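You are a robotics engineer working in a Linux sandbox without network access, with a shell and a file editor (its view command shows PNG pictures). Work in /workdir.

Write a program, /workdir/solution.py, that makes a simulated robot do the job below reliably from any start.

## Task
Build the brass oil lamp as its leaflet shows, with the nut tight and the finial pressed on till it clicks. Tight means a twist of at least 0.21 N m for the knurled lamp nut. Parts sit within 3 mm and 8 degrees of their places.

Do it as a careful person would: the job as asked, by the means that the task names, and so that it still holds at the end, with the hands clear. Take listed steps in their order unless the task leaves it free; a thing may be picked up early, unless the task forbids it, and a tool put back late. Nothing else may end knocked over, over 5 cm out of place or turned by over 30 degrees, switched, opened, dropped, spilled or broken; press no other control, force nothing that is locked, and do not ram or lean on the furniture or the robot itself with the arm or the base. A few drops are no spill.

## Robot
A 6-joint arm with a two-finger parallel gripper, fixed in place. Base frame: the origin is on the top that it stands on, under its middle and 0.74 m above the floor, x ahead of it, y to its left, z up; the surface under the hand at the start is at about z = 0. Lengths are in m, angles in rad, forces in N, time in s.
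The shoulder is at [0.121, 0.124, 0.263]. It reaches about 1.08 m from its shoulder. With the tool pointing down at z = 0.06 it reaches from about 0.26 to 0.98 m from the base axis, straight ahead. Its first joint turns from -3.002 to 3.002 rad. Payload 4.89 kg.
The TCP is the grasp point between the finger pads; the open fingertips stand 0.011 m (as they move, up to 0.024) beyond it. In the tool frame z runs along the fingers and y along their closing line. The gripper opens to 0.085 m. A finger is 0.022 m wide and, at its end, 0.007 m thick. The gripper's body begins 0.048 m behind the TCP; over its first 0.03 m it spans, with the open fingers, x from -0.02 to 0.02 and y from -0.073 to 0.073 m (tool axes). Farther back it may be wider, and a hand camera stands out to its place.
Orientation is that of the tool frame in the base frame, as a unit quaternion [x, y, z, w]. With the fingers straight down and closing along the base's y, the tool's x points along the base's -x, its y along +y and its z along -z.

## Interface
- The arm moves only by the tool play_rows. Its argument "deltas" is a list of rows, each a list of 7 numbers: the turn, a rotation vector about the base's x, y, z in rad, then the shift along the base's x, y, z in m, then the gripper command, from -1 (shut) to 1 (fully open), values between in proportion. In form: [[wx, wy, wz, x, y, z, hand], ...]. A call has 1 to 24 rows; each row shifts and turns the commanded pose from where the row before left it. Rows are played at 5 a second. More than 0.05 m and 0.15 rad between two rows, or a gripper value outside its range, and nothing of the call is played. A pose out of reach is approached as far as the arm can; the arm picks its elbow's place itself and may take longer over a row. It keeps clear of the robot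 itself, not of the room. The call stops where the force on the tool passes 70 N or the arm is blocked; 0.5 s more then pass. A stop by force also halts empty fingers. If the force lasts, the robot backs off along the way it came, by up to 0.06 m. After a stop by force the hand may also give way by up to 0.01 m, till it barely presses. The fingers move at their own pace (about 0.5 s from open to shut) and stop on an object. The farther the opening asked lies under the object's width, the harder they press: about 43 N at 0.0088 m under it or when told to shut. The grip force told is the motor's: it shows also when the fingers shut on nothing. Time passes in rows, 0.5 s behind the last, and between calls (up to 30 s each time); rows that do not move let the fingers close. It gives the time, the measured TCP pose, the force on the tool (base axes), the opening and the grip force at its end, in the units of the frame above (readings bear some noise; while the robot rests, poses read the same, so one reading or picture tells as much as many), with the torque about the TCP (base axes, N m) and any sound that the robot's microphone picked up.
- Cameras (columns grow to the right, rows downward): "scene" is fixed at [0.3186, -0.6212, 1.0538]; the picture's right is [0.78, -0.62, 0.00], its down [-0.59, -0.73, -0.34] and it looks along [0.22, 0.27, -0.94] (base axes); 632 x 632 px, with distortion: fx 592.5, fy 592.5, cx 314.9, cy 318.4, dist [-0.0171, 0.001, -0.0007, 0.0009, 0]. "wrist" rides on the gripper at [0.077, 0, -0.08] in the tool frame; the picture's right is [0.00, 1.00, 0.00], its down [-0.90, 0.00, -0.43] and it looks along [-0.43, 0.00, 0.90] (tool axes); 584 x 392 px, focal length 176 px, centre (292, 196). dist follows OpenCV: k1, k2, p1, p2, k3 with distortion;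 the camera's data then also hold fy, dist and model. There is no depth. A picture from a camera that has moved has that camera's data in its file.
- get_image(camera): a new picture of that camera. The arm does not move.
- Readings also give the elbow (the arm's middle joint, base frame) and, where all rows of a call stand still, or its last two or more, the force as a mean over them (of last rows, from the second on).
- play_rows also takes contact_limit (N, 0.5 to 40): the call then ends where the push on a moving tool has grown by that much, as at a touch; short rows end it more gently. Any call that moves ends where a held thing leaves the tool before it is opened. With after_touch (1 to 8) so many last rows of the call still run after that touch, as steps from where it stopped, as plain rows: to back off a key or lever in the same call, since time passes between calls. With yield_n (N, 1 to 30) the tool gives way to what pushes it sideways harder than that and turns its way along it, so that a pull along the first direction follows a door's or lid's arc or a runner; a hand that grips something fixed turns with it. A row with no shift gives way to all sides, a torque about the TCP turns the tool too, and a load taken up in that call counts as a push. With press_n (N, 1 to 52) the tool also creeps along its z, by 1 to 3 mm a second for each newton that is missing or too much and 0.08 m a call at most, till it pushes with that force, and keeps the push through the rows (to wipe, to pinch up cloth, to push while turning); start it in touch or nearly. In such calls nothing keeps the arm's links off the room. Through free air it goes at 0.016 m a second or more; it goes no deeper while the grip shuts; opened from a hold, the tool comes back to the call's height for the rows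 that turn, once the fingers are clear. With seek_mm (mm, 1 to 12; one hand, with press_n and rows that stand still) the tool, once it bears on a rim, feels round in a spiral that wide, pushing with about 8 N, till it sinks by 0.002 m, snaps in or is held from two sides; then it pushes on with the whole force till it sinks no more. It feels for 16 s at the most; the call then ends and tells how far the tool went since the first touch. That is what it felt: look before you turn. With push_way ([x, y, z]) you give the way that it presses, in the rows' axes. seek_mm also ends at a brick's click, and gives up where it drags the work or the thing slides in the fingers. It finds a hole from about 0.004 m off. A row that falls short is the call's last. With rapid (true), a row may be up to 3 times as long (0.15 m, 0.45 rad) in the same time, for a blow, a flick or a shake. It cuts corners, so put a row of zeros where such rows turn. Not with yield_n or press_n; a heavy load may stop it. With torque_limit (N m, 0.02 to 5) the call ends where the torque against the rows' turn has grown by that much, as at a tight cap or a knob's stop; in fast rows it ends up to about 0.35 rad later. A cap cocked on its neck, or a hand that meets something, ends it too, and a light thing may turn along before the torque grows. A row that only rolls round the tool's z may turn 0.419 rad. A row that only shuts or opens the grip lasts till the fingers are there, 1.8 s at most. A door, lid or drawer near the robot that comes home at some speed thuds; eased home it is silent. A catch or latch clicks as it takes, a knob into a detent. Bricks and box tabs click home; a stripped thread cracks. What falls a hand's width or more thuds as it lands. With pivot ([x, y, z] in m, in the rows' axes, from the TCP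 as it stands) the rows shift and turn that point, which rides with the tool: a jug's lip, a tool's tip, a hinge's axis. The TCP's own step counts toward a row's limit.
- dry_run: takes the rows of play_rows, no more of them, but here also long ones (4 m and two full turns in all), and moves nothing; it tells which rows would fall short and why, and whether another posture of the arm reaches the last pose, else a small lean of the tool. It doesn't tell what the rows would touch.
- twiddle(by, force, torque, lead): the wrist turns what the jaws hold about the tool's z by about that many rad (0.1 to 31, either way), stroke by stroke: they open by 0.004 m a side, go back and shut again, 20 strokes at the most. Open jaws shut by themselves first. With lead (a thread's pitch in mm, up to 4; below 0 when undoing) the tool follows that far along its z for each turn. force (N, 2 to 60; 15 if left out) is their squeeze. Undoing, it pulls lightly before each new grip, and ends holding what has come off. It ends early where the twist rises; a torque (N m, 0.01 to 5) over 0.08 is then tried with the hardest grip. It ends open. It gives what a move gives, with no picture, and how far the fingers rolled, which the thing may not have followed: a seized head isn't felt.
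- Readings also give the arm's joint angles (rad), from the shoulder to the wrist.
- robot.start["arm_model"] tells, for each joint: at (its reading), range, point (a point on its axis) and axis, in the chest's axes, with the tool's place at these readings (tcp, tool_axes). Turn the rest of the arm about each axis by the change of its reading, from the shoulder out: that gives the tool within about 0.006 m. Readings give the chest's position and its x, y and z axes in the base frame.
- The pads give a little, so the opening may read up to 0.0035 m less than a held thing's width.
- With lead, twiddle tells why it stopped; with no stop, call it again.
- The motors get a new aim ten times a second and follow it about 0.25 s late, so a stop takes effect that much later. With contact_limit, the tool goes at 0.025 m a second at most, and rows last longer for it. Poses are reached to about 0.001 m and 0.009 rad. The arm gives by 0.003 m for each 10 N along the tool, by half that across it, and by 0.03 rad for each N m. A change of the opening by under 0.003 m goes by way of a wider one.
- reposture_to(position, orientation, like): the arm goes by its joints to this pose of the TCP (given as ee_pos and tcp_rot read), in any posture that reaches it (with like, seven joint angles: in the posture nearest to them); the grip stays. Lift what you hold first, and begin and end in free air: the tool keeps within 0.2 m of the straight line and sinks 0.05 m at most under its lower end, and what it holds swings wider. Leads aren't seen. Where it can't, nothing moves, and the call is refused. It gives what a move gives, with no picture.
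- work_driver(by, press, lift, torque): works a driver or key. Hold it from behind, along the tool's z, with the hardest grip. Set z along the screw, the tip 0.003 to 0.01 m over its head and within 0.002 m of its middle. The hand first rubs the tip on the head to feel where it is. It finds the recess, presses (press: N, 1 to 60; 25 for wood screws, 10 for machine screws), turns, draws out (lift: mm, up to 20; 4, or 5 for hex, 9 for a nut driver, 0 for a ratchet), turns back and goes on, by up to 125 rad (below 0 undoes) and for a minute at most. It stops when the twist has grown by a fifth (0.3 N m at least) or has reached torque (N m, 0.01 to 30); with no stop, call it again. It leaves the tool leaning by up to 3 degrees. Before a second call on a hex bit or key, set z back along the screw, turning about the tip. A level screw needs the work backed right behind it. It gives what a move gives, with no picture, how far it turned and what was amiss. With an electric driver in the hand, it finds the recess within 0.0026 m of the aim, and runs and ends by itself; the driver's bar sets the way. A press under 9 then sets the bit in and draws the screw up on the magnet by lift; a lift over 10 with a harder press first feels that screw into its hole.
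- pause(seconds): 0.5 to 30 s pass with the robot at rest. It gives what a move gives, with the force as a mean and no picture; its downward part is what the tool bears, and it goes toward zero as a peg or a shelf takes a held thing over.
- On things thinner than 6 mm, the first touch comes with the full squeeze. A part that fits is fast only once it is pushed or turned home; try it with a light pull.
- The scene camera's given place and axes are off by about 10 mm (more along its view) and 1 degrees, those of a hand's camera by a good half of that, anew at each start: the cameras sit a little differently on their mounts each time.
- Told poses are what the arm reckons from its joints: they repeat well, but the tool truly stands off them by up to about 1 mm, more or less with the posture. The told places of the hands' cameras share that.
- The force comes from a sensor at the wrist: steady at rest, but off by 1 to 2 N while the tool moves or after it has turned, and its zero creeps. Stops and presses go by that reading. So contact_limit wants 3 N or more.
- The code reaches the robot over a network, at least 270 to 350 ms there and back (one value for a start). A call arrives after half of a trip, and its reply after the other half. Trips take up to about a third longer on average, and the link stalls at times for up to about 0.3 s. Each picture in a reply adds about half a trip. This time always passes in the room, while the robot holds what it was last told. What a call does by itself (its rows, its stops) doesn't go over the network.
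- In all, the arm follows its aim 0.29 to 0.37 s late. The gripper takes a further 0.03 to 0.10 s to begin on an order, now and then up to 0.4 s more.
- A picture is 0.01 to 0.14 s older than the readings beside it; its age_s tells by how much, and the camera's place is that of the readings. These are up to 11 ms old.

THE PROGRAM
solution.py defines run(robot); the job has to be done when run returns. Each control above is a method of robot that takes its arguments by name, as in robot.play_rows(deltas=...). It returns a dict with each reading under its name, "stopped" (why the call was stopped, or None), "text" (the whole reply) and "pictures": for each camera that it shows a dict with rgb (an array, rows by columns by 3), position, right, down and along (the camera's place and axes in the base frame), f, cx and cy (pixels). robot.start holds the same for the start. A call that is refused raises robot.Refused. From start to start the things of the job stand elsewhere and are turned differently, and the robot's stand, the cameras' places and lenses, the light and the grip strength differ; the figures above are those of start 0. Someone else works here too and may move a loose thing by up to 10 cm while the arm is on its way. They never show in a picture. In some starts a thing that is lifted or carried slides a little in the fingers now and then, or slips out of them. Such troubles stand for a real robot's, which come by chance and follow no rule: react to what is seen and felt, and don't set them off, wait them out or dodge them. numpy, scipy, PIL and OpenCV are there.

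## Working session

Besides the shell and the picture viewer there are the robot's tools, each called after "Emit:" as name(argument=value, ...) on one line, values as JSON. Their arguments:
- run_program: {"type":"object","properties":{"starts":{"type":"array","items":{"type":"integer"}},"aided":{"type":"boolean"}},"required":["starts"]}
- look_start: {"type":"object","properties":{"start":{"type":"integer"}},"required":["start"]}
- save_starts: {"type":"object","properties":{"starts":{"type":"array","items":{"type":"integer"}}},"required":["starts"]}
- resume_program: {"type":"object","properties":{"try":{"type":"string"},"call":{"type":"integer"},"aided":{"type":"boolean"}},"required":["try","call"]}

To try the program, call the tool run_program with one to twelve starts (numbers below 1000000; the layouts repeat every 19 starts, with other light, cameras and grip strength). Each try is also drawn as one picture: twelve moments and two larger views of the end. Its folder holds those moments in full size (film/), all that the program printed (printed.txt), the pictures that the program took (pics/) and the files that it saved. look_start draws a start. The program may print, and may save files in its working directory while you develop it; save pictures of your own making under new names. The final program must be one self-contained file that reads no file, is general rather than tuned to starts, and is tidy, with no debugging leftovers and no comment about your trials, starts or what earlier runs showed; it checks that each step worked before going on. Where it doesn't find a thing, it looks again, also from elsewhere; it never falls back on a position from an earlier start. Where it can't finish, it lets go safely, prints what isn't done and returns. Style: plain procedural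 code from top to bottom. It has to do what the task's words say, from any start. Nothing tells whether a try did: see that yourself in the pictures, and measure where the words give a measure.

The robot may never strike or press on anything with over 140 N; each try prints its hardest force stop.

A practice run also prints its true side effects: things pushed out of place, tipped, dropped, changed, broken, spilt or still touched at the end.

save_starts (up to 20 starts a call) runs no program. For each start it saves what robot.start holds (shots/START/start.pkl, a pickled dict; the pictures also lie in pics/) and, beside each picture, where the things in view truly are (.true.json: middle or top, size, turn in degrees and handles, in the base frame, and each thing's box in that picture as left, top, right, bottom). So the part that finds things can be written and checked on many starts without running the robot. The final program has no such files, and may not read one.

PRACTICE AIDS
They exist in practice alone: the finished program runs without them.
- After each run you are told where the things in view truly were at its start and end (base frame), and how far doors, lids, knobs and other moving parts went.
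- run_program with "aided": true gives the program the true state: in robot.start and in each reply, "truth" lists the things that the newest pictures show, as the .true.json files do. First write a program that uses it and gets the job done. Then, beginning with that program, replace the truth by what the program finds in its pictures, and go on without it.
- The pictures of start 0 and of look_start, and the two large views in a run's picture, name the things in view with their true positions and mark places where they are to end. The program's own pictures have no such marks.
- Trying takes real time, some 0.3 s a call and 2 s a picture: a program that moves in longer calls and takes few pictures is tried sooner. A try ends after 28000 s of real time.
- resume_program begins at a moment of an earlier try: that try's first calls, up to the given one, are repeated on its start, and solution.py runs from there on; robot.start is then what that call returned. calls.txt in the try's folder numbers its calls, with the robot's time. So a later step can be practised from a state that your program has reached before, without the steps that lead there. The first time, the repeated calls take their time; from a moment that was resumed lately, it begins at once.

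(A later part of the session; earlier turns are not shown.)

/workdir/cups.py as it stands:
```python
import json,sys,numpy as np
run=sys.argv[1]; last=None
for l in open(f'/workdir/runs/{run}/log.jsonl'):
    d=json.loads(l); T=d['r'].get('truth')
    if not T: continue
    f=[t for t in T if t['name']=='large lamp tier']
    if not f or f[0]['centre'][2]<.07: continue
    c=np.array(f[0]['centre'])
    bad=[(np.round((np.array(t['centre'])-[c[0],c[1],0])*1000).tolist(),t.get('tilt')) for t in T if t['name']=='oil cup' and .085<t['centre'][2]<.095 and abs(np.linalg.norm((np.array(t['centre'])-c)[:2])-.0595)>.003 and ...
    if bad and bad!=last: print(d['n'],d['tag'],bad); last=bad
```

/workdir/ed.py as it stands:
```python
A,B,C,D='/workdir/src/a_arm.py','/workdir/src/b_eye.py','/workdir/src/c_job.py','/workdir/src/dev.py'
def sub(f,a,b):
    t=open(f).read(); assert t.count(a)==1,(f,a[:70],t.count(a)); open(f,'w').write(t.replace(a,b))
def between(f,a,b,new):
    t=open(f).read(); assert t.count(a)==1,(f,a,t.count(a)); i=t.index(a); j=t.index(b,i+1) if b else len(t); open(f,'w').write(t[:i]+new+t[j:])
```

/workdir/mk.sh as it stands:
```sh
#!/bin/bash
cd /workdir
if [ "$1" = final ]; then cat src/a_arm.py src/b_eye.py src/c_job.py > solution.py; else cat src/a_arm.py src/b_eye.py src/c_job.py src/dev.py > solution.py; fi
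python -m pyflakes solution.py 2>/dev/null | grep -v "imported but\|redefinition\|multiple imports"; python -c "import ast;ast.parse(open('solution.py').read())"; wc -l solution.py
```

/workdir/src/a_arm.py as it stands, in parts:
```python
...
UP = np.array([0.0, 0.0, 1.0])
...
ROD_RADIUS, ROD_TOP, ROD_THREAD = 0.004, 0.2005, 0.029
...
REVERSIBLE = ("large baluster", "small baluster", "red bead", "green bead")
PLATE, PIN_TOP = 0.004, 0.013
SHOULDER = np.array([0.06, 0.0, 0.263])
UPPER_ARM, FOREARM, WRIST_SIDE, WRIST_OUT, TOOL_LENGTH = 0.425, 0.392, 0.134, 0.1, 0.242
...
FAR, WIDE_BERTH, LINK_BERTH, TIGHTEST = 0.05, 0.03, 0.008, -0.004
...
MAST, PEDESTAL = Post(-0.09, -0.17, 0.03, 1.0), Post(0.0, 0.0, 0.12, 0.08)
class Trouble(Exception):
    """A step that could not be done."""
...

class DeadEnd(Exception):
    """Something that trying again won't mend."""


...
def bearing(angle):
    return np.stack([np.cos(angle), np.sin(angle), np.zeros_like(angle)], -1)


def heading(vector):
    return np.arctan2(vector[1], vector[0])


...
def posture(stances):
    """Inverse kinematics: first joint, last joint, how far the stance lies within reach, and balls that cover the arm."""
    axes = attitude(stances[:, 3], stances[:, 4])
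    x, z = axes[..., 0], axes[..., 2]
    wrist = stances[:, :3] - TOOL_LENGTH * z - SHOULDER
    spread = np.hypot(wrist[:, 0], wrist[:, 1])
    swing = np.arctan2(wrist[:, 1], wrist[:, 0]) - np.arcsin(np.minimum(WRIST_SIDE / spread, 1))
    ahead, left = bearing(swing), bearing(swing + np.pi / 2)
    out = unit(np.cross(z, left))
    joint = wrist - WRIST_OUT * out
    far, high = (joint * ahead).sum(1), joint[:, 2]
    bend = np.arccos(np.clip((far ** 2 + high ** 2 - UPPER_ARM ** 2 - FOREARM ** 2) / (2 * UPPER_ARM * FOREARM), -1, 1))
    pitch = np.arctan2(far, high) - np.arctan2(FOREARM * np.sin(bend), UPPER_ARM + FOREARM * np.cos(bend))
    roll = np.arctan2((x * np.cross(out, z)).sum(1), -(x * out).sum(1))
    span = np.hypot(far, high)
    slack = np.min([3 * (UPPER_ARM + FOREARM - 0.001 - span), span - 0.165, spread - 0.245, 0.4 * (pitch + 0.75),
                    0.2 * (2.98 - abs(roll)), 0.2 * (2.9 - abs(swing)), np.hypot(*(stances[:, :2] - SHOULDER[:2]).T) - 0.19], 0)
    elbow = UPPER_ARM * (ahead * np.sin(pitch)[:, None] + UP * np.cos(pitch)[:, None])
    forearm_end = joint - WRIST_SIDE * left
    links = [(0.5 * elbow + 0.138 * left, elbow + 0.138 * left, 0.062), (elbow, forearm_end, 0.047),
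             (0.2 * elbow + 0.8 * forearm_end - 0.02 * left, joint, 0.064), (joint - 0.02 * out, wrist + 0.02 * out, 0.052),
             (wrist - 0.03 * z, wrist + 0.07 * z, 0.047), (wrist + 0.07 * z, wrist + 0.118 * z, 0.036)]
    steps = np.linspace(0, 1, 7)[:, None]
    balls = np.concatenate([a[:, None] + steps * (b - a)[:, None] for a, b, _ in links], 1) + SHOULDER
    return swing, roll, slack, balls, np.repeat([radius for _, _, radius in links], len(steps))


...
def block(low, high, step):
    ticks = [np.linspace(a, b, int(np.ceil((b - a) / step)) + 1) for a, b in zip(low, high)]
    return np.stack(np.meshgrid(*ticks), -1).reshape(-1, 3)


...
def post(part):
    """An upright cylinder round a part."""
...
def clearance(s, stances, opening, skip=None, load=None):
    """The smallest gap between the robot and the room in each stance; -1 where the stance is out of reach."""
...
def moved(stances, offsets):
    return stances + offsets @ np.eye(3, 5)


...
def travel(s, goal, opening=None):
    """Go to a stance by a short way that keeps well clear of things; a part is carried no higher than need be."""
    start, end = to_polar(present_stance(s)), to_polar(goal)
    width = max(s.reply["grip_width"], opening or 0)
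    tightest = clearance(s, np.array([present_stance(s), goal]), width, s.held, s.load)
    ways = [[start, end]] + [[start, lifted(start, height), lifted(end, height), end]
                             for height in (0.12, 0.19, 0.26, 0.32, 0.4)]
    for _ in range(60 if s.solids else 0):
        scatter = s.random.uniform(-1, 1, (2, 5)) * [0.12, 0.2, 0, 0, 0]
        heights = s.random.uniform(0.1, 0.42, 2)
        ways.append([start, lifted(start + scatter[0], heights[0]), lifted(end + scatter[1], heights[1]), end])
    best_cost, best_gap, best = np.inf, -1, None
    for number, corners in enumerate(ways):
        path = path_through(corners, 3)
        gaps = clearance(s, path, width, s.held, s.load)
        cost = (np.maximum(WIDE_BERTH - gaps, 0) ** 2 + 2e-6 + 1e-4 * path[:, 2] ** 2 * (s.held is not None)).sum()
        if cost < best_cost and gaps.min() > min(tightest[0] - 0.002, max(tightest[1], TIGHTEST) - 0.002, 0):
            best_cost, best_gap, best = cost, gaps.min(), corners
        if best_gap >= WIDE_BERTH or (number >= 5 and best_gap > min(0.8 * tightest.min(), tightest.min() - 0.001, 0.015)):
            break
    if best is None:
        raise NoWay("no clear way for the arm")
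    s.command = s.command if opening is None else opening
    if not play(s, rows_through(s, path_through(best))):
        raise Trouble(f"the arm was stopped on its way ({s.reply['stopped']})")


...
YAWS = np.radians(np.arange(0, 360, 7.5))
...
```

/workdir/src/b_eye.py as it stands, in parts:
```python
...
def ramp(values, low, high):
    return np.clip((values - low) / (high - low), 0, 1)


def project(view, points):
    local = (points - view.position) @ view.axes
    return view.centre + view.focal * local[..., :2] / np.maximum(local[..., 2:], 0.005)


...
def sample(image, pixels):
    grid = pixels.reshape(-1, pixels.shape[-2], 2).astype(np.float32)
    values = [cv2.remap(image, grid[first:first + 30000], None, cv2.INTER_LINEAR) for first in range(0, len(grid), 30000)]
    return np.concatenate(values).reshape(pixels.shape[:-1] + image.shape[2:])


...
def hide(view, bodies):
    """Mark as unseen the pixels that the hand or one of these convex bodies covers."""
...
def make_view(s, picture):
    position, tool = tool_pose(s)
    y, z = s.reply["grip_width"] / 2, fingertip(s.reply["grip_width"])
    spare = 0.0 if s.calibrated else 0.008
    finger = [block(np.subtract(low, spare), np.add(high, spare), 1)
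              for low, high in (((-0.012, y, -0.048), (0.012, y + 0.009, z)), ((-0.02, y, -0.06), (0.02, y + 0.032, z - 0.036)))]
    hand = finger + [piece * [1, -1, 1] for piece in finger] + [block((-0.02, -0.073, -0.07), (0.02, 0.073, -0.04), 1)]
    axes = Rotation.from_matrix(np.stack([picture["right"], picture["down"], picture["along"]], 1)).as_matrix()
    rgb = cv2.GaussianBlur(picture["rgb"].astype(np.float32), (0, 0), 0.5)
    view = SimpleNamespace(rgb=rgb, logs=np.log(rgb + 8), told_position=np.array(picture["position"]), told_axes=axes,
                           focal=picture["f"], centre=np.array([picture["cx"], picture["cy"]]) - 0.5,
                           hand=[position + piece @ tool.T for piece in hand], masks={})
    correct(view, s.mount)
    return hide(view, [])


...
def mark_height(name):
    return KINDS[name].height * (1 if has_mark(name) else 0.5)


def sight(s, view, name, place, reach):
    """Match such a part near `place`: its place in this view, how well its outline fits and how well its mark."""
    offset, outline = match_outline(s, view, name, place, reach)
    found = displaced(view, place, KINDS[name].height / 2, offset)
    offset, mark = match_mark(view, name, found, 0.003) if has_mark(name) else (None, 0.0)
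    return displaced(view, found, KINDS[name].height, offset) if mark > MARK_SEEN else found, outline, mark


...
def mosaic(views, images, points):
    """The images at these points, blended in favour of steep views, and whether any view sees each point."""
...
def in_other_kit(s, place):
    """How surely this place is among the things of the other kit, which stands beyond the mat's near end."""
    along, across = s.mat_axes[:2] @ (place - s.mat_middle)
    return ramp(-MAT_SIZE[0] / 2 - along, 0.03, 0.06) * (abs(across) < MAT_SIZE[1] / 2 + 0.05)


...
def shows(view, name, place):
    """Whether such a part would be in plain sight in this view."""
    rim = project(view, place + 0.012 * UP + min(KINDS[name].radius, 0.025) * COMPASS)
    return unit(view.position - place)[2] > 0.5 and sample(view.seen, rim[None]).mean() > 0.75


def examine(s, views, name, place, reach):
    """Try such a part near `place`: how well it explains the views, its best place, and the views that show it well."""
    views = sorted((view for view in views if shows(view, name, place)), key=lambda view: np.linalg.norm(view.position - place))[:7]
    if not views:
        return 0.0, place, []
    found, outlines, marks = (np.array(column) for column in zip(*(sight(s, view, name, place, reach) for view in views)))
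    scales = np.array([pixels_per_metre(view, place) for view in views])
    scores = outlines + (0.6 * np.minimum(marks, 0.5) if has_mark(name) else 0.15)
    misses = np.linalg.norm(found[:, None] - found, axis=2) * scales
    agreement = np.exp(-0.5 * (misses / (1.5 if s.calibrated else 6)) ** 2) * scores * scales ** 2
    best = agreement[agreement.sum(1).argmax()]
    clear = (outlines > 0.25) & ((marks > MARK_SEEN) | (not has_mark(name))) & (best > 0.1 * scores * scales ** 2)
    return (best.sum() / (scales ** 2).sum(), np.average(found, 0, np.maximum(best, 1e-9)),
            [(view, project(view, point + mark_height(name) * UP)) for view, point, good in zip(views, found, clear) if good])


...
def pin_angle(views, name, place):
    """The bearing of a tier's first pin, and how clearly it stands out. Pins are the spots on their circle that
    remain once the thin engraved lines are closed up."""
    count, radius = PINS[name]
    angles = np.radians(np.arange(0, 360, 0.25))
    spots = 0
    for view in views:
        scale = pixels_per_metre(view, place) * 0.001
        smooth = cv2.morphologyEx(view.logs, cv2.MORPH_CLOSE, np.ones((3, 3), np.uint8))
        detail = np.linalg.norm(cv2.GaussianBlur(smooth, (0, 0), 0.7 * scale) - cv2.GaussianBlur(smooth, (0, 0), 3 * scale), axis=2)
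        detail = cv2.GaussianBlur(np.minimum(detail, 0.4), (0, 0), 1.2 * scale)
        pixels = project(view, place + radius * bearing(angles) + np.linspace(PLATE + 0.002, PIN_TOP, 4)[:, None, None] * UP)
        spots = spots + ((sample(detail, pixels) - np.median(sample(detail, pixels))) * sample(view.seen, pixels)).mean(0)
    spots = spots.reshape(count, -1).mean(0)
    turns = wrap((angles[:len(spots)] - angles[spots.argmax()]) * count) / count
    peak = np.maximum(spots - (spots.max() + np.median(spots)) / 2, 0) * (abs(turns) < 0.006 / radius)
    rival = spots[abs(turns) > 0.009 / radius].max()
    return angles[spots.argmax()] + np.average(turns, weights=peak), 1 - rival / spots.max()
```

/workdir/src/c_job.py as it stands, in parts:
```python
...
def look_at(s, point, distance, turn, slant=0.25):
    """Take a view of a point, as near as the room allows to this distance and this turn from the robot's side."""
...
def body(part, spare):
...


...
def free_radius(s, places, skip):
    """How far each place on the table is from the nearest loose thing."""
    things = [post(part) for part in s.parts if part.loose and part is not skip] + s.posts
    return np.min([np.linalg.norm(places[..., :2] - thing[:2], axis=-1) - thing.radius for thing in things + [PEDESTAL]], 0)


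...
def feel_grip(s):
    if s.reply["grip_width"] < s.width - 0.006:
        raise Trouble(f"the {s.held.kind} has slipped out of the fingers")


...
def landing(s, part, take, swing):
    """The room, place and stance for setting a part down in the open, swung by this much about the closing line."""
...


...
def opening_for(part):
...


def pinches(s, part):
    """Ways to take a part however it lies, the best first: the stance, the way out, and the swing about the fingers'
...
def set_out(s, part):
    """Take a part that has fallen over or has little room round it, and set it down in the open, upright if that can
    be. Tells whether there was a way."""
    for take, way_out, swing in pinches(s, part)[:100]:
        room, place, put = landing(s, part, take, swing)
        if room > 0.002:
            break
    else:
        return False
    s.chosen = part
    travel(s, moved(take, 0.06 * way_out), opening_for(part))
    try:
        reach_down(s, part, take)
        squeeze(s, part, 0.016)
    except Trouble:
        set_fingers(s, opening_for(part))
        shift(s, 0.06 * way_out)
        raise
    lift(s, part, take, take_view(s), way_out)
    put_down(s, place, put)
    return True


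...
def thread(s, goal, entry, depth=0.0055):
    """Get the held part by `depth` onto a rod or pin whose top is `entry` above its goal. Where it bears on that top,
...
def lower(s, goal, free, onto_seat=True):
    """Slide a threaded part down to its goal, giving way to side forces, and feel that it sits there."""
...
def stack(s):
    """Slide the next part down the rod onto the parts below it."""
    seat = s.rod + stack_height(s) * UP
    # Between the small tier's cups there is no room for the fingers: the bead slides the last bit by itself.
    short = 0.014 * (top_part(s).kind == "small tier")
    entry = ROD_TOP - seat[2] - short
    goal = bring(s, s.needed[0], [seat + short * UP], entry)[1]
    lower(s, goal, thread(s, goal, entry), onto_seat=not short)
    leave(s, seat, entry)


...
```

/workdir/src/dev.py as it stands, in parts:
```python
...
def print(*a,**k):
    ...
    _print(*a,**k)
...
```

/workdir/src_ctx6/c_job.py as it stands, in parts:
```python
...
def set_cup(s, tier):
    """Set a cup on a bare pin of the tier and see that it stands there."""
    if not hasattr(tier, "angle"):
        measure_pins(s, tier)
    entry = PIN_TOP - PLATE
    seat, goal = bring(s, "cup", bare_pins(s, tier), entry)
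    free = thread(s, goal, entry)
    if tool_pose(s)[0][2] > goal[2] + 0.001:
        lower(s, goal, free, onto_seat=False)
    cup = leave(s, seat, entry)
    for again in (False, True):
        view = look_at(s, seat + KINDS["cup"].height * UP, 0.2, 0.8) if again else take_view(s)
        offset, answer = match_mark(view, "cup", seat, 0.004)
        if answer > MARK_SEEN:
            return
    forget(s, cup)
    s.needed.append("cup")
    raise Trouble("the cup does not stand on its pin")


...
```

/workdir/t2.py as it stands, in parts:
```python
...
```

```bash
cd /workdir; cut -c1-150 runs/033_start33/notes.txt | grep -v "  offset\|  rod\|  push"
```

```text
262   pose small baluster [1048.07, -227.69] [49.84, 249.84] 0.8
262   pose nut [1054.57, -227.19] [49.84, 219.84] 0.68
262   pose finial [1051.57, -231.69] [66.84, 270.0] 0.61
262   pose cup [1036.07, -233.69] [0.0, 0.0] 1.21
262 inspected brass [1045.42, -233.34] 20.440000534057617
262 survey [('finial', 0.67)] found 16 of 16 missing []
269 rod at [588.56, -306.7]
269 pins 8.09 0.9300000071525574
269 tier angle 8.12 truth [8.0] needed 16
269 == cup t 622.1 cpu 13
269 plan cup [1036.07, -233.69] room -7.52 lean 36.0 yaws [210.0, 142.5]
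269 way aside [28.58, 16.5, 0.0]
276 rod at [588.66, -306.9]
283 PRINT Looking again: the cup could not be taken as it stood.
300 survey [('finial', 0.61)] found 16 of 16 missing []
306 rod at [612.34, -293.98]
306 pins 10.22 0.9399999976158142
306 tier angle 10.23 truth [10.0] needed 16
306 plan cup [1037.27, -234.45] room -6.49 lean 30.0 yaws [210.0, 82.5]
306 PRINT Looking again: no clear way for the arm.
334   pose small baluster [1047.62, -227.56] [49.84, 255.0] 0.78
334   pose nut [1054.62, -229.56] [49.84, 204.84] 0.7
334   pose finial [1039.62, -236.56] [49.84, 350.16] 0.65
334   pose cup [1036.12, -233.56] [0.0, 0.0] 1.21
334 inspected brass [1044.05, -231.89] 19.8700008392334
334 survey [('finial', 0.64)] found 16 of 16 missing []
341 rod at [612.44, -293.78]
341 pins 10.41 0.8999999761581421
341 tier angle 10.36 truth [10.0] needed 16
341 plan cup [1036.12, -233.56] room -6.8 lean 42.0 yaws [217.5, 150.0]
341 PRINT Looking again: no clear way for the arm.
368   pose small baluster [1047.95, -227.64] [49.84, 249.84] 0.82
368   pose nut [1052.95, -229.14] [0.0, 0.0] 0.69
368   pose finial [1053.45, -231.14] [77.16, 264.84] 0.65
368   pose cup [1036.45, -233.64] [0.0, 0.0] 1.23
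368 inspected brass [1044.05, -231.89] 20.520000457763672
368 survey [('finial', 0.6)] found 16 of 16 missing []
375 rod at [612.54, -293.98]
375 pins 10.1 0.9100000262260437
375 tier angle 10.14 truth [10.0] needed 16
375 plan cup [1036.45, -233.64] room -7.3 lean 36.0 yaws [210.0, 52.5]
382   picked w 35.6 grip [-27.12, 0.0, 28.61]
387 set out cup [361.25, -212.6] [45.0, -60.16] [37.36, -60.25]
387 PRINT Looking again: the cup could not be taken as it stood.
415   pose cup [362.58, -212.67] [0.0, 0.0] 1.23
415 inspected brass [365.38, -216.95] 17.81999969482422
415 survey [('finial', 0.69)] found 16 of 16 missing []
422 rod at [612.53, -293.88]
422 pins 9.94 0.8799999952316284
422 tier angle 10.02 truth [10.0] needed 16
422 plan cup [827.62, -563.32] room 9.0 lean 12.0 yaws [105.0, 97.5]
427   located [826.86, -563.26] by [-0.77, 0.06] 2
433   picked w 35.6 grip [5.7, 0.0, 42.76]
447 rod at [612.53, -293.58]
447 pins 9.28 0.8399999737739563
447 tier angle 9.24 truth [9.0] needed 15
```

View /workdir/runs/033_start33/film.png

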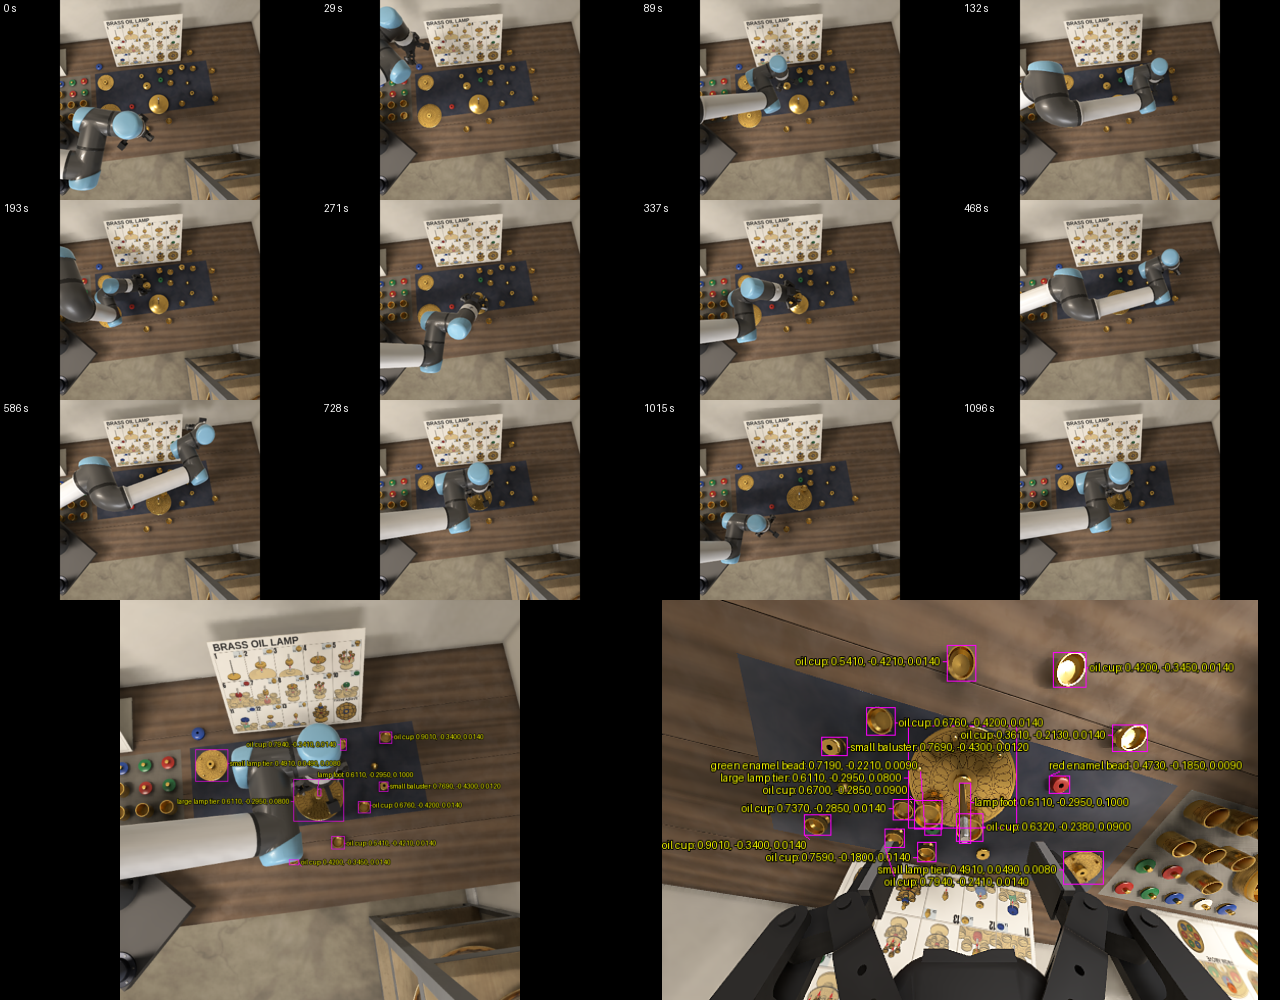

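```bash
cd /workdir && python - <<'E'
from ed import *
sub(C,'''    for take, way_out, swing in pinches(s, part)[:100]:
        room, place, put = landing(s, part, take, swing)
        if room > 0.002:
            break
    else:
        return False
    s.chosen = part
    travel(s, moved(take, 0.06 * way_out), opening_for(part))
''','''    for take, way_out, swing in pinches(s, part)[:100]:
        room, place, put = landing(s, part, take, swing)
        if room > 0.002:
            with suppress(NoWay):
                travel(s, moved(take, 0.06 * way_out), opening_for(part))
                break
    else:
        return False
    s.chosen = part
''')
E
./mk.sh; cat slips.py | head -30; grep -h "PRINT Looking" runs/0[12]*/notes.txt | grep "slid\|slipped" | cut -d' ' -f5- | sort | uniq -c; python slips.py 2>&1 | tail -30 | cut -c1-200
```

```text
1616 solution.py
import json,sys,glob,numpy as np
for run in sys.argv[1:]:
  for d in sorted(glob.glob(f'/workdir/runs/{run}_start*')):
    L=[json.loads(l) for l in open(d+'/log.jsonl')]
    L=[l for l in L if 'ee_pos' in l['r']]; picks=0; p0=None
    for i,l in enumerate(L):
        r=l['r']
        if l['call']=='play_rows' and (':lift' in l['tag'] or (':pick' in l['tag'] and abs(l['kw']['deltas'][5]-.08)<1e-6)):
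            picks+=1; p0=np.array(L[i-1]['r']['ee_pos']); t0=L[i-1]['r']['time']; w0=L[i-1]['r']['grip_width']; lost=False
        if p0 is not None and l['call']=='play_rows' and not lost and ('left the tool' in str(r.get('stopped')) or (r['grip_width']<w0-.006 and r['grip_width']<.015)):
            lost=True; p=np.array(r['ee_pos']); print(d[-11:],l['n'],l['tag'][:40],'dt',round(r['time']-t0,1),'dxy',round(np.linalg.norm((p-p0)[:2])*1000),'z',round(p[2]*1000),'dz',round((p-p0)[2]*1000),str(r.get('stopped'))[:20])
    print(d[-11:],'picks',picks)
      1 the blue disc has slipped out of the fingers.
      1 the collar has slid in the fingers.
      2 the cup has slid in the fingers.
      1 the cup has slipped out of the fingers.
      1 the large tier has slid in the fingers.
```

```bash
cd /workdir && python slips.py 00? 01? 02? 2>&1 | cut -c1-160 | awk '/picks/{n+=$3; k++; next}{print}END{print k" runs",n" picks"}'; grep -H "PRINT Looking" runs/0*/notes.txt | grep "slid\|slipped\|stopped on" | cut -c1-140
```

```text
Traceback (most recent call last):
  File "/workdir/slips.py", line 4, in <module>
    L=[json.loads(l) for l in open(d+'/log.jsonl')]
                              ~~~~^^^^^^^^^^^^^^^^
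FileNotFoundError: [Errno 2] No such file or directory: '/workdir/runs/002_start0/log.jsonl'
 runs  picks
runs/027_start28/notes.txt:137 PRINT Looking again: the large tier has slid in the fingers.
runs/027_start31/notes.txt:167 PRINT Looking again: the arm was stopped on its way (stopped in row 1: the held thing left the tool; the comm
runs/027_start31/notes.txt:265 PRINT Looking again: the cup has slid in the fingers.
runs/027_start31/notes.txt:332 PRINT Looking again: the cup has slipped out of the fingers.
runs/027_start31/notes.txt:741 PRINT Looking again: the blue disc has slipped out of the fingers.
runs/027_start33/notes.txt:77 PRINT Looking again: the collar has slid in the fingers.
runs/027_start34/notes.txt:510 PRINT Looking again: the cup has slid in the fingers.
```

```bash
cd /workdir && sed -i "s|for d in sorted(glob.glob(f'/workdir/runs/{run}_start\*')):|for d in [f[:-10] for f in sorted(glob.glob(f'/workdir/runs/{run}_start*/log.jsonl'))]:|" slips.py && python slips.py '01?' '02?' 2>&1 | cut -c1-160 | awk '/picks/{n+=$3; k++; next}{print}END{print k" runs",n" picks"}'
```

```text
/017_start1 74 large baluster:set_fingers<pick<bring<st dt 47.5 dxy 275 z 31 dz 5 None
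/017_start2 790 nut:pick<bring<screw_nut dt 2.2 dxy 0 z 107 dz 80 None
/017_start2 825 nut:pick<bring<screw_nut dt 2.2 dxy 1 z 107 dz 80 None
/017_start3 87 large baluster:travel<bring<stack dt 5.5 dxy 185 z 263 dz 232 stopped in row 12: t
/017_start3 129 large baluster:travel<bring<stack dt 4.6 dxy 107 z 210 dz 180 stopped in row 8: th
/019_start6 85 large baluster:pick<tip_over dt 3.0 dxy 0 z 111 dz 80 stopped in row 3: th
/019_start6 219 small baluster:pick<tip_over dt 2.7 dxy 1 z 109 dz 80 stopped in row 3: th
/019_start6 239 blue disc:pick<tip_over dt 2.2 dxy 1 z 88 dz 62 stopped in row 3: th
/020_start3 144 cup:travel<bring<set_cup dt 4.9 dxy 130 z 262 dz 219 stopped in row 10: t
/020_start3 400 small baluster:lift<pick<bring<stack dt 2.1 dxy 1 z 111 dz 80 None
/020_start4 198 cup:travel<bring<set_cup dt 5.6 dxy 101 z 401 dz 358 stopped in row 12: t
/020_start4 336 red bead:lift<pick<bring<stack dt 2.2 dxy 0 z 108 dz 80 None
/020_start4 474 cup:back_off<recover dt 3.3 dxy 1 z 120 dz 80 stopped in row 1: th
/020_start4 580 cup:lift<pick<bring<set_cup dt 2.3 dxy 0 z 120 dz 80 None
025_start28 117 large tier:set_fingers<squeeze<pick<brin dt 46.2 dxy 498 z 32 dz 0 None
025_start28 293 cup:lift<pick<bring<set_cup dt 2.2 dxy 1 z 121 dz 80 None
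025_start28 626 small tier:lift<pick<bring<stack dt 2.2 dxy 1 z 112 dz 80 None
025_start28 912 finial:lift<pick<bring<press_finial dt 2.1 dxy 1 z 112 dz 80 None
025_start28 1210 finial:lift<pick<bring<press_finial dt 2.1 dxy 0 z 113 dz 80 None
025_start30 466 cup:set_fingers<squeeze<pick<bring dt 39.4 dxy 195 z 41 dz 1 None
027_start31 167 large tier:travel<bring<stack dt 3.3 dxy 1 z 112 dz 80 stopped in row 1: th
027_start31 332 cup:lift<pick<bring<set_cup dt 2.1 dxy 0 z 124 dz 81 None
027_start31 741 blue disc:lift<pick<bring<stack dt 2.9 dxy 0 z 106 dz 80 stopped in row 3: th
027_start33 233 cup:set_fingers<squeeze<pick<bring dt 60.0 dxy 178 z 42 dz -2 None
44 runs 443 picks
```

```bash
cd /workdir && cp -r src src_ctx7 && python - <<'E'
from ed import *
sub(A,'''class DeadEnd(Exception):''','''class Slipped(Trouble):
    """A part that has left the fingers."""


class DeadEnd(Exception):''')
sub(C,'''        raise Trouble(f"the {s.held.kind} has slipped out of the fingers")''','''        raise Slipped(f"the {s.held.kind} has slipped out of the fingers")''')
sub(C,'''    """Slide the next part down the rod onto the parts below it."""''','''    """Slide the next part down the rod onto the parts below it. One that slips out on the rod goes home by itself."""''')
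sub(C,'''    lower(s, goal, thread(s, goal, entry), onto_seat=not short)
''','''    free = thread(s, goal, entry)
    with suppress(Slipped):
        lower(s, goal, free, onto_seat=not short)
''')
E
./mk.sh final; cat undef.py | tail -8; awk 'length>120{print FILENAME":"FNR": "length}' src/a_arm.py src/b_eye.py src/c_job.py | wc -l; awk 'length>120{print FILENAME":"FNR": "$0}' src/a_arm.py src/b_eye.py src/c_job.py
```

```text
1544 solution.py
    for k in c.co_consts:
        if isinstance(k,types.CodeType): walk(k)
walk(code)
names=[n for n in g if not n.startswith('__')]
import re
for n in names:
    if len(re.findall(r'\b'+n+r'\b',src))<2: print('unused',n)
print('long lines',[i+1 for i,l in enumerate(src.split('\n')) if len(l)>130][:20])
35
src/a_arm.py:102:     """Inverse kinematics: first joint, last joint, how far the stance lies within reach, and balls that cover the arm."""
src/a_arm.py:117:                     0.2 * (2.98 - abs(roll)), 0.2 * (2.9 - abs(swing)), np.hypot(*(stances[:, :2] - SHOULDER[:2]).T) - 0.19], 0)
src/a_arm.py:121:              (0.2 * elbow + 0.8 * forearm_end - 0.02 * left, joint, 0.064), (joint - 0.02 * out, wrist + 0.02 * out, 0.052),
src/a_arm.py:186:         beside, above = np.hypot(x[near] - post_x, y[near] - post_y) - radius, np.maximum(z[near] - top, bottom - z[near])
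src/a_arm.py:192:     result[reachable] = np.minimum((gaps - np.r_[np.zeros(len(load)), room, radii]).min(1, initial=FAR), slack[reachable])
src/a_arm.py:304:         if best_gap >= WIDE_BERTH or (number >= 5 and best_gap > min(0.8 * tightest.min(), tightest.min() - 0.001, 0.015)):
src/b_eye.py:26:     values = [cv2.remap(image, grid[first:first + 30000], None, cv2.INTER_LINEAR) for first in range(0, len(grid), 30000)]
src/b_eye.py:51:               for low, high in (((-0.012, y, -0.048), (0.012, y + 0.009, z)), ((-0.02, y, -0.06), (0.02, y + 0.032, z - 0.036)))]
src/b_eye.py:71:             share = np.maximum(ramp(yellow - warm, 0.08, 0.36) * ramp(warm, -0.6, -0.4), ramp(view.rgb[..., 1], 215, 245))
src/b_eye.py:93:         answers = np.clip(np.einsum("j,ijk->ik", weights, sample(image, shifts[:, None, None] + probes)), -cap, cap).mean(1)
src/b_eye.py:119:     """How many pixels from `place` the part's sharpest mark, its dark hole or a cup's bright rim, fits, and how well."""
src/b_eye.py:200:     """Fit the blue mat; keep its middle, its axes (x along it, away from the robot) and the hue of the wood round it."""
src/b_eye.py:229:     s.wood = np.array([np.median(mosaic(views, [view.logs[..., k] - view.logs[..., k + 1] for view in views], border)[0])
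src/b_eye.py:235:     """Fit the leaflet that leans beside the mat; turn the mat's y axis toward it. Returns its foot's middle and axes."""
src/b_eye.py:251:                 contrast = contrast + (np.clip(step, -0.3, 0.7) * sample(view.seen, paper) * sample(view.seen, beside)).sum(1)
src/b_eye.py:259:     """Set down what the arm must keep off: its stand's plate, the leaflet, the wall behind it, the other kit with its leaflet
src/b_eye.py:313:     views = sorted((view for view in views if shows(view, name, place)), key=lambda view: np.linalg.norm(view.position - place))[:7]
src/b_eye.py:316:     found, outlines, marks = (np.array(column) for column in zip(*(sight(s, view, name, place, reach) for view in views)))
src/b_eye.py:324:             [(view, project(view, point + mark_height(name) * UP)) for view, point, good in zip(views, found, clear) if good])
src/b_eye.py:334:                 trials[name, index] = SimpleNamespace(kind=name, place=found, sightings=sightings, loose=name != "foot", axis=UP,
src/b_eye.py:386:     poses = [(0.0, 0.0)] + [(np.pi, 0.0)] * (name not in REVERSIBLE) + [(tilt, turn) for tilt in tilts for turn in YAWS[::2]]
src/b_eye.py:416:     core, inside, outside = (sample(view.rgb, (tips[:-1] - tips[-1])[:, None] + pixels + step * normals) for step in (-2, -1, 1))
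src/b_eye.py:457:         detail = np.linalg.norm(cv2.GaussianBlur(smooth, (0, 0), 0.7 * scale) - cv2.GaussianBlur(smooth, (0, 0), 3 * scale), axis=2)
src/b_eye.py:459:         pixels = project(view, place + radius * bearing(angles) + np.linspace(PLATE + 0.002, PIN_TOP, 4)[:, None, None] * UP)
src/b_eye.py:460:         spots = spots + ((sample(detail, pixels) - np.median(sample(detail, pixels))) * sample(view.seen, pixels)).mean(0)
src/c_job.py:172:         views = [look_at(s, s.rod + ROD_TOP * UP, 0.135, turn + swivel + 0.5 * attempt, 0.65) for turn in (-2, -0.3, 1.6)]
src/c_job.py:189:         angle, clearness = pin_angle([hide(view, [body(cup, 0.004) for cup in cups]) for view in views], tier.kind, tier.place)
src/c_job.py:190:         phase, pins = sum(np.exp(1j * count * heading(cup.place - tier.place)) for cup in cups), np.exp(1j * count * angle)
src/c_job.py:220:     """The room, stance for taking, stance for setting and seat of the best way to bring the part to one of the seats."""
src/c_job.py:231:     return np.min([np.linalg.norm(places[..., :2] - thing[:2], axis=-1) - thing.radius for thing in things + [PEDESTAL]], 0)
src/c_job.py:259:         score, place, part.sightings = examine(s, [hide(view, []) for view in views], part.kind, part.place, 0.003 if second else 0.012)
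src/c_job.py:308:     rooms = np.min([clearance(s, moved(hold, rise * ways), s.width, part, s.load) for rise in (0.02, 0.04, 0.06, 0.08)], 0)
src/c_job.py:486:     """Slide the lamp over the mat. The fingers take the rod low down and close along the way, so that it doesn't tip."""
src/c_job.py:529:         neighbours = [other for other in loose if 0 < np.linalg.norm(other.place - part.place) < post(other).radius + 0.06]
src/c_job.py:552:     rows = [np.r_[0, 0, 0, (1 - slow) * way / max(fast_rows, 1)]] * fast_rows + [np.r_[0, 0, 0, slow * way / slow_rows]] * slow_rows
```

```bash
cd /workdir && cat > e4.py <<'E'
from ed import *
# ---- arm
sub(A,'''"""Inverse kinematics: first joint, last joint, how far the stance lies within reach, and balls that cover the arm."""''',
 '''"""Inverse kinematics: first joint, last joint, how far the stance is within reach, and balls that cover the arm."""''')
sub(A,'''    slack = np.min([3 * (UPPER_ARM + FOREARM - 0.001 - span), span - 0.165, spread - 0.245, 0.4 * (pitch + 0.75),
                    0.2 * (2.98 - abs(roll)), 0.2 * (2.9 - abs(swing)), np.hypot(*(stances[:, :2] - SHOULDER[:2]).T) - 0.19], 0)
''','''    slack = np.min([3 * (UPPER_ARM + FOREARM - 0.001 - span), span - 0.165, spread - 0.245,
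                    np.hypot(*(stances[:, :2] - SHOULDER[:2]).T) - 0.19,
                    0.2 * (2.9 - abs(swing)), 0.4 * (pitch + 0.75), 0.2 * (2.98 - abs(roll))], 0)
''')
sub(A,'''    links = [(0.5 * elbow + 0.138 * left, elbow + 0.138 * left, 0.062), (elbow, forearm_end, 0.047),
             (0.2 * elbow + 0.8 * forearm_end - 0.02 * left, joint, 0.064), (joint - 0.02 * out, wrist + 0.02 * out, 0.052),
             (wrist - 0.03 * z, wrist + 0.07 * z, 0.047), (wrist + 0.07 * z, wrist + 0.118 * z, 0.036)]
''','''    links = [(0.5 * elbow + 0.138 * left, elbow + 0.138 * left, 0.062),
             (elbow, forearm_end, 0.047),
             (0.2 * elbow + 0.8 * forearm_end - 0.02 * left, joint, 0.064),
             (joint - 0.02 * out, wrist + 0.02 * out, 0.052),
             (wrist - 0.03 * z, wrist + 0.07 * z, 0.047),
             (wrist + 0.07 * z, wrist + 0.118 * z, 0.036)]
''')
sub(A,'''        beside, above = np.hypot(x[near] - post_x, y[near] - post_y) - radius, np.maximum(z[near] - top, bottom - z[near])
''','''        beside = np.hypot(x[near] - post_x, y[near] - post_y) - radius
        above = np.maximum(z[near] - top, bottom - z[near])
''')
sub(A,'''    result[reachable] = np.minimum((gaps - np.r_[np.zeros(len(load)), room, radii]).min(1, initial=FAR), slack[reachable])
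''','''    gaps = gaps - np.r_[np.zeros(len(load)), room, radii]
    result[reachable] = np.minimum(gaps.min(1, initial=FAR), slack[reachable])
''')
sub(A,'''    best_cost, best_gap, best = np.inf, -1, None
''','''    enough = min(0.8 * tightest.min(), tightest.min() - 0.001, 0.015)
    best_cost, best_gap, best = np.inf, -1, None
''')
sub(A,"best_gap > min(0.8 * tightest.min(), tightest.min() - 0.001, 0.015)):","best_gap > enough):")
# ---- eye
sub(B,'''    values = [cv2.remap(image, grid[first:first + 30000], None, cv2.INTER_LINEAR) for first in range(0, len(grid), 30000)]
''','''    values = [cv2.remap(image, grid[first:first + 30000], None, cv2.INTER_LINEAR)
              for first in range(0, len(grid), 30000)]
''')
sub(B,'''    finger = [block(np.subtract(low, spare), np.add(high, spare), 1)
              for low, high in (((-0.012, y, -0.048), (0.012, y + 0.009, z)), ((-0.02, y, -0.06), (0.02, y + 0.032, z - 0.036)))]
''','''    pad, knuckle = ((-0.012, y, -0.048), (0.012, y + 0.009, z)), ((-0.02, y, -0.06), (0.02, y + 0.032, z - 0.036))
    finger = [block(np.subtract(low, spare), np.add(high, spare), 1) for low, high in (pad, knuckle)]
''')
sub(B,'''            share = np.maximum(ramp(yellow - warm, 0.08, 0.36) * ramp(warm, -0.6, -0.4), ramp(view.rgb[..., 1], 215, 245))
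''','''            glare = ramp(view.rgb[..., 1], 215, 245)
            share = np.maximum(ramp(yellow - warm, 0.08, 0.36) * ramp(warm, -0.6, -0.4), glare)
''')
sub(B,'''        answers = np.clip(np.einsum("j,ijk->ik", weights, sample(image, shifts[:, None, None] + probes)), -cap, cap).mean(1)
''','''        samples = sample(image, shifts[:, None, None] + probes)
        answers = np.clip(np.einsum("j,ijk->ik", weights, samples), -cap, cap).mean(1)
''')
sub(B,'''"""How many pixels from `place` the part's sharpest mark, its dark hole or a cup's bright rim, fits, and how well."""''',
 '''"""How many pixels from `place` the part's mark, its dark hole or a cup's bright rim, fits, and how well."""''')
sub(B,'''"""Fit the blue mat; keep its middle, its axes (x along it, away from the robot) and the hue of the wood round it."""''',
 '''"""Fit the blue mat; keep its middle, its axes (x along it, away from the robot) and the hue of the wood."""''')
sub(B,'''    s.wood = np.array([np.median(mosaic(views, [view.logs[..., k] - view.logs[..., k + 1] for view in views], border)[0])
                       for k in (0, 1)])
''','''    hues = ([view.logs[..., k] - view.logs[..., k + 1] for view in views] for k in (0, 1))
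    s.wood = np.array([np.median(mosaic(views, images, border)[0]) for images in hues])
''')
sub(B,'''"""Fit the leaflet that leans beside the mat; turn the mat's y axis toward it. Returns its foot's middle and axes."""''',
 '''"""Fit the leaflet that leans beside the mat; turn the mat's y axis toward it. Returns its foot and its axes."""''')
sub(B,'''                contrast = contrast + (np.clip(step, -0.3, 0.7) * sample(view.seen, paper) * sample(view.seen, beside)).sum(1)
''','''                seen = sample(view.seen, paper) * sample(view.seen, beside)
                contrast = contrast + (np.clip(step, -0.3, 0.7) * seen).sum(1)
''')
sub(B,'''the wall behind it, the other kit with its leaflet
    beyond the mat's near end,''','''the wall behind it, the other kit with
    its leaflet beyond the mat's near end,''')
sub(B,'''    views = sorted((view for view in views if shows(view, name, place)), key=lambda view: np.linalg.norm(view.position - place))[:7]
''','''    views = [view for view in views if shows(view, name, place)]
    views = sorted(views, key=lambda view: np.linalg.norm(view.position - place))[:7]
''')
sub(B,'''    found, outlines, marks = (np.array(column) for column in zip(*(sight(s, view, name, place, reach) for view in views)))
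''','''    found, outlines, marks = map(np.array, zip(*(sight(s, view, name, place, reach) for view in views)))
''')
sub(B,'''    return (best.sum() / (scales ** 2).sum(), np.average(found, 0, np.maximum(best, 1e-9)),
            [(view, project(view, point + mark_height(name) * UP)) for view, point, good in zip(views, found, clear) if good])
''','''    sightings = [(view, project(view, point + mark_height(name) * UP))
                 for view, point, good in zip(views, found, clear) if good]
    return best.sum() / (scales ** 2).sum(), np.average(found, 0, np.maximum(best, 1e-9)), sightings
''')
sub(B,'''                trials[name, index] = SimpleNamespace(kind=name, place=found, sightings=sightings, loose=name != "foot", axis=UP,
                                                      blob=blobs[index], score=score * (1 - in_other_kit(s, place)))
''','''                score *= 1 - in_other_kit(s, place)
                trials[name, index] = SimpleNamespace(kind=name, place=found, axis=UP, loose=name != "foot",
                                                      sightings=sightings, blob=blobs[index], score=score)
''')
sub(B,'''    poses = [(0.0, 0.0)] + [(np.pi, 0.0)] * (name not in REVERSIBLE) + [(tilt, turn) for tilt in tilts for turn in YAWS[::2]]
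''','''    poses = [(0.0, 0.0)] + [(np.pi, 0.0)] * (name not in REVERSIBLE)
    poses += [(tilt, turn) for tilt in tilts for turn in YAWS[::2]]
''')
sub(B,'''    core, inside, outside = (sample(view.rgb, (tips[:-1] - tips[-1])[:, None] + pixels + step * normals) for step in (-2, -1, 1))
''','''    shifted = (tips[:-1] - tips[-1])[:, None] + pixels
    core, inside, outside = (sample(view.rgb, shifted + step * normals) for step in (-2, -1, 1))
''')
sub(B,'''        detail = np.linalg.norm(cv2.GaussianBlur(smooth, (0, 0), 0.7 * scale) - cv2.GaussianBlur(smooth, (0, 0), 3 * scale), axis=2)
        detail = cv2.GaussianBlur(np.minimum(detail, 0.4), (0, 0), 1.2 * scale)
        pixels = project(view, place + radius * bearing(angles) + np.linspace(PLATE + 0.002, PIN_TOP, 4)[:, None, None] * UP)
        spots = spots + ((sample(detail, pixels) - np.median(sample(detail, pixels))) * sample(view.seen, pixels)).mean(0)
''','''        fine, coarse = (cv2.GaussianBlur(smooth, (0, 0), size * scale) for size in (0.7, 3))
        detail = cv2.GaussianBlur(np.minimum(np.linalg.norm(fine - coarse, axis=2), 0.4), (0, 0), 1.2 * scale)
        pixels = project(view, circles)
        values = sample(detail, pixels)
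        spots = spots + ((values - np.median(values)) * sample(view.seen, pixels)).mean(0)
''')
sub(B,'''    spots = 0
''','''    circles = place + radius * bearing(angles) + np.linspace(PLATE + 0.002, PIN_TOP, 4)[:, None, None] * UP
    spots = 0
''')
# ---- job
sub(C,'''        views = [look_at(s, s.rod + ROD_TOP * UP, 0.135, turn + swivel + 0.5 * attempt, 0.65) for turn in (-2, -0.3, 1.6)]
''','''        turns = np.array([-2, -0.3, 1.6]) + swivel + 0.5 * attempt
        views = [look_at(s, s.rod + ROD_TOP * UP, 0.135, turn, 0.65) for turn in turns]
''')
sub(C,'''        angle, clearness = pin_angle([hide(view, [body(cup, 0.004) for cup in cups]) for view in views], tier.kind, tier.place)
        phase, pins = sum(np.exp(1j * count * heading(cup.place - tier.place)) for cup in cups), np.exp(1j * count * angle)
''','''        views = [hide(view, [body(cup, 0.004) for cup in cups]) for view in views]
        angle, clearness = pin_angle(views, tier.kind, tier.place)
        pins = np.exp(1j * count * angle)
        phase = sum(np.exp(1j * count * heading(cup.place - tier.place)) for cup in cups)
''')
sub(C,'''"""The room, stance for taking, stance for setting and seat of the best way to bring the part to one of the seats."""''',
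 '''"""The best way to bring the part to one of the seats: its room, the stances for taking and setting, the seat."""''')
sub(C,'''    things = [post(part) for part in s.parts if part.loose and part is not skip] + s.posts
    return np.min([np.linalg.norm(places[..., :2] - thing[:2], axis=-1) - thing.radius for thing in things + [PEDESTAL]], 0)
''','''    things = [post(part) for part in s.parts if part.loose and part is not skip] + s.posts + [PEDESTAL]
    return np.min([np.linalg.norm(places[..., :2] - thing[:2], axis=-1) - thing.radius for thing in things], 0)
''')
sub(C,'''        score, place, part.sightings = examine(s, [hide(view, []) for view in views], part.kind, part.place, 0.003 if second else 0.012)
''','''        views = [hide(view, []) for view in views]
        score, place, part.sightings = examine(s, views, part.kind, part.place, 0.003 if second else 0.012)
''')
sub(C,'''    rooms = np.min([clearance(s, moved(hold, rise * ways), s.width, part, s.load) for rise in (0.02, 0.04, 0.06, 0.08)], 0)
''','''    rooms = np.min([clearance(s, moved(hold, rise * ways), s.width, part, s.load)
                    for rise in (0.02, 0.04, 0.06, 0.08)], 0)
''')
sub(C,'''"""Slide the lamp over the mat. The fingers take the rod low down and close along the way, so that it doesn't tip."""''',
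 '''"""Slide the lamp over the mat. The fingers take the rod low down and close along the way, lest it tip."""''')
sub(C,'''        neighbours = [other for other in loose if 0 < np.linalg.norm(other.place - part.place) < post(other).radius + 0.06]
''','''        neighbours = [other for other in loose
                      if 0 < np.linalg.norm(other.place - part.place) < post(other).radius + 0.06]
''')
sub(C,'''    rows = [np.r_[0, 0, 0, (1 - slow) * way / max(fast_rows, 1)]] * fast_rows + [np.r_[0, 0, 0, slow * way / slow_rows]] * slow_rows
''','''    rows = [np.r_[0, 0, 0, (1 - slow) * way / max(fast_rows, 1)]] * fast_rows
    rows += [np.r_[0, 0, 0, slow * way / slow_rows]] * slow_rows
''')
E
python e4.py && ./mk.sh final && python undef.py; awk 'length>120{print FILENAME":"FNR": "$0}' src/a_arm.py src/b_eye.py src/c_job.py; sed -n 1,30p off.py; sed -n 1,25p tr.py
```

```text
1569 solution.py
long lines []
import pickle,time,os,sys
exec(open('/workdir/src/a_arm.py').read()+open('/workdir/src/b_eye.py').read()+open('/workdir/src/c_job.py').read())
np.set_printoptions(precision=1,suppress=True,linewidth=170)
def state(run,n):
    s=SimpleNamespace(**pickle.load(open(f'/workdir/runs/{run}/state{n}.pkl','rb'))); s.roll=0; s.posts=[Post(*p) for p in s.posts]; return s
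exec(open('/workdir/t2.py').read().split("if __name__")[0])
import itertools,re
def states(run): return sorted(int(re.findall(r'state(\d+)',f)[0]) for f in glob.glob(f'/workdir/runs/{run}/state*.pkl'))
def state_at(run,n):
    S=states(run); k=max([x for x in S[1:] if x<=n] or [S[1]]); s=SimpleNamespace(**pickle.load(open(f'/workdir/runs/{run}/state{k}.pkl','rb'))); s.posts=[Post(*p) for p in s.posts]; return s
def rodsets(run):
    P=[o for o in rl.pics(run) if o['cam']=='wrist' and 'measure_rod' in o['tag'] and 'survey' not in o['tag']]
    for i in range(0,len(P)-2,3):
        s=state_at(run,P[i]['n']); V=[]
        for o in P[i:i+3]: s.reply=o['reply']; v=make_view(s,rl.pic(o)); v.n=o['n']; v.tag=o['tag']; v.truth=o['truth']; V.append(v)
        yield s,V
if __name__=='__main__':
  for run in sys.argv[1:]:
    r0=state_at(run,0).rod; last=None
    for s,V in rodsets(run):
        h=round(stack_height(s)*1000)
        if h==last and h<180: continue
        last=h
        p,a=match_rod(s,V,r0+[.008,-.006,0],.02)
        places=r0+block((-.03,-.03,0),(.03,.03,0),.0006); places=places[np.linalg.norm(places-p,axis=1)>.006]
        A=np.array([rod_answers(s,v,places) for v in V]); k=A.sum(0).argmax()
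        print(run[4:],V[0].n,h,((p-r0)[:2]*1000).round(1),a,'false',A[:,k])
```

```bash
cd /workdir && ./mk.sh && python - <<'E'
import numpy as np,pickle
from types import SimpleNamespace
def load(d):
    g={}; exec(''.join(open(f'/workdir/{d}/{f}.py').read() for f in('a_arm','b_eye','c_job')),g); return g
a,b=load('src_ctx7'),load('src')
rng=np.random.default_rng(1)
st=np.c_[rng.uniform([.2,-.7,.02],[1,.1,.4],(500,3)),rng.uniform(0,6.3,500),rng.uniform(0,.8,500)]
R=[]
for g in(a,b):
    s=SimpleNamespace(**pickle.load(open('/workdir/runs/027_start34/state3.pkl','rb'))); s.posts=[]
    R.append(g['clearance'](s,st,.05))
print(abs(R[0]-R[1]).max())
E
python tr.py 027_start34 2>&1 | tail -4; python cups.py 2>&1 | tail -3
```

```text
1647 solution.py
0.0
start34 178 88 [-0.4  0.1] [0.43 0.74 0.6 ] false [0.29 0.07 0.38]
start34 405 105 [-0.4  0.2] [0.61 0.75 0.61] false [0.34 0.05 0.4 ]
start34 466 129 [-0.2 -0.1] [0.48 0.6  0.51] false [0.32 0.01 0.26]
start34 491 145 [-0.4 -0.2] [0.46 0.63 0.54] false [0.22 0.08 0.33]
    run=sys.argv[1]; last=None
        ~~~~~~~~^^^
IndexError: list index out of range
```

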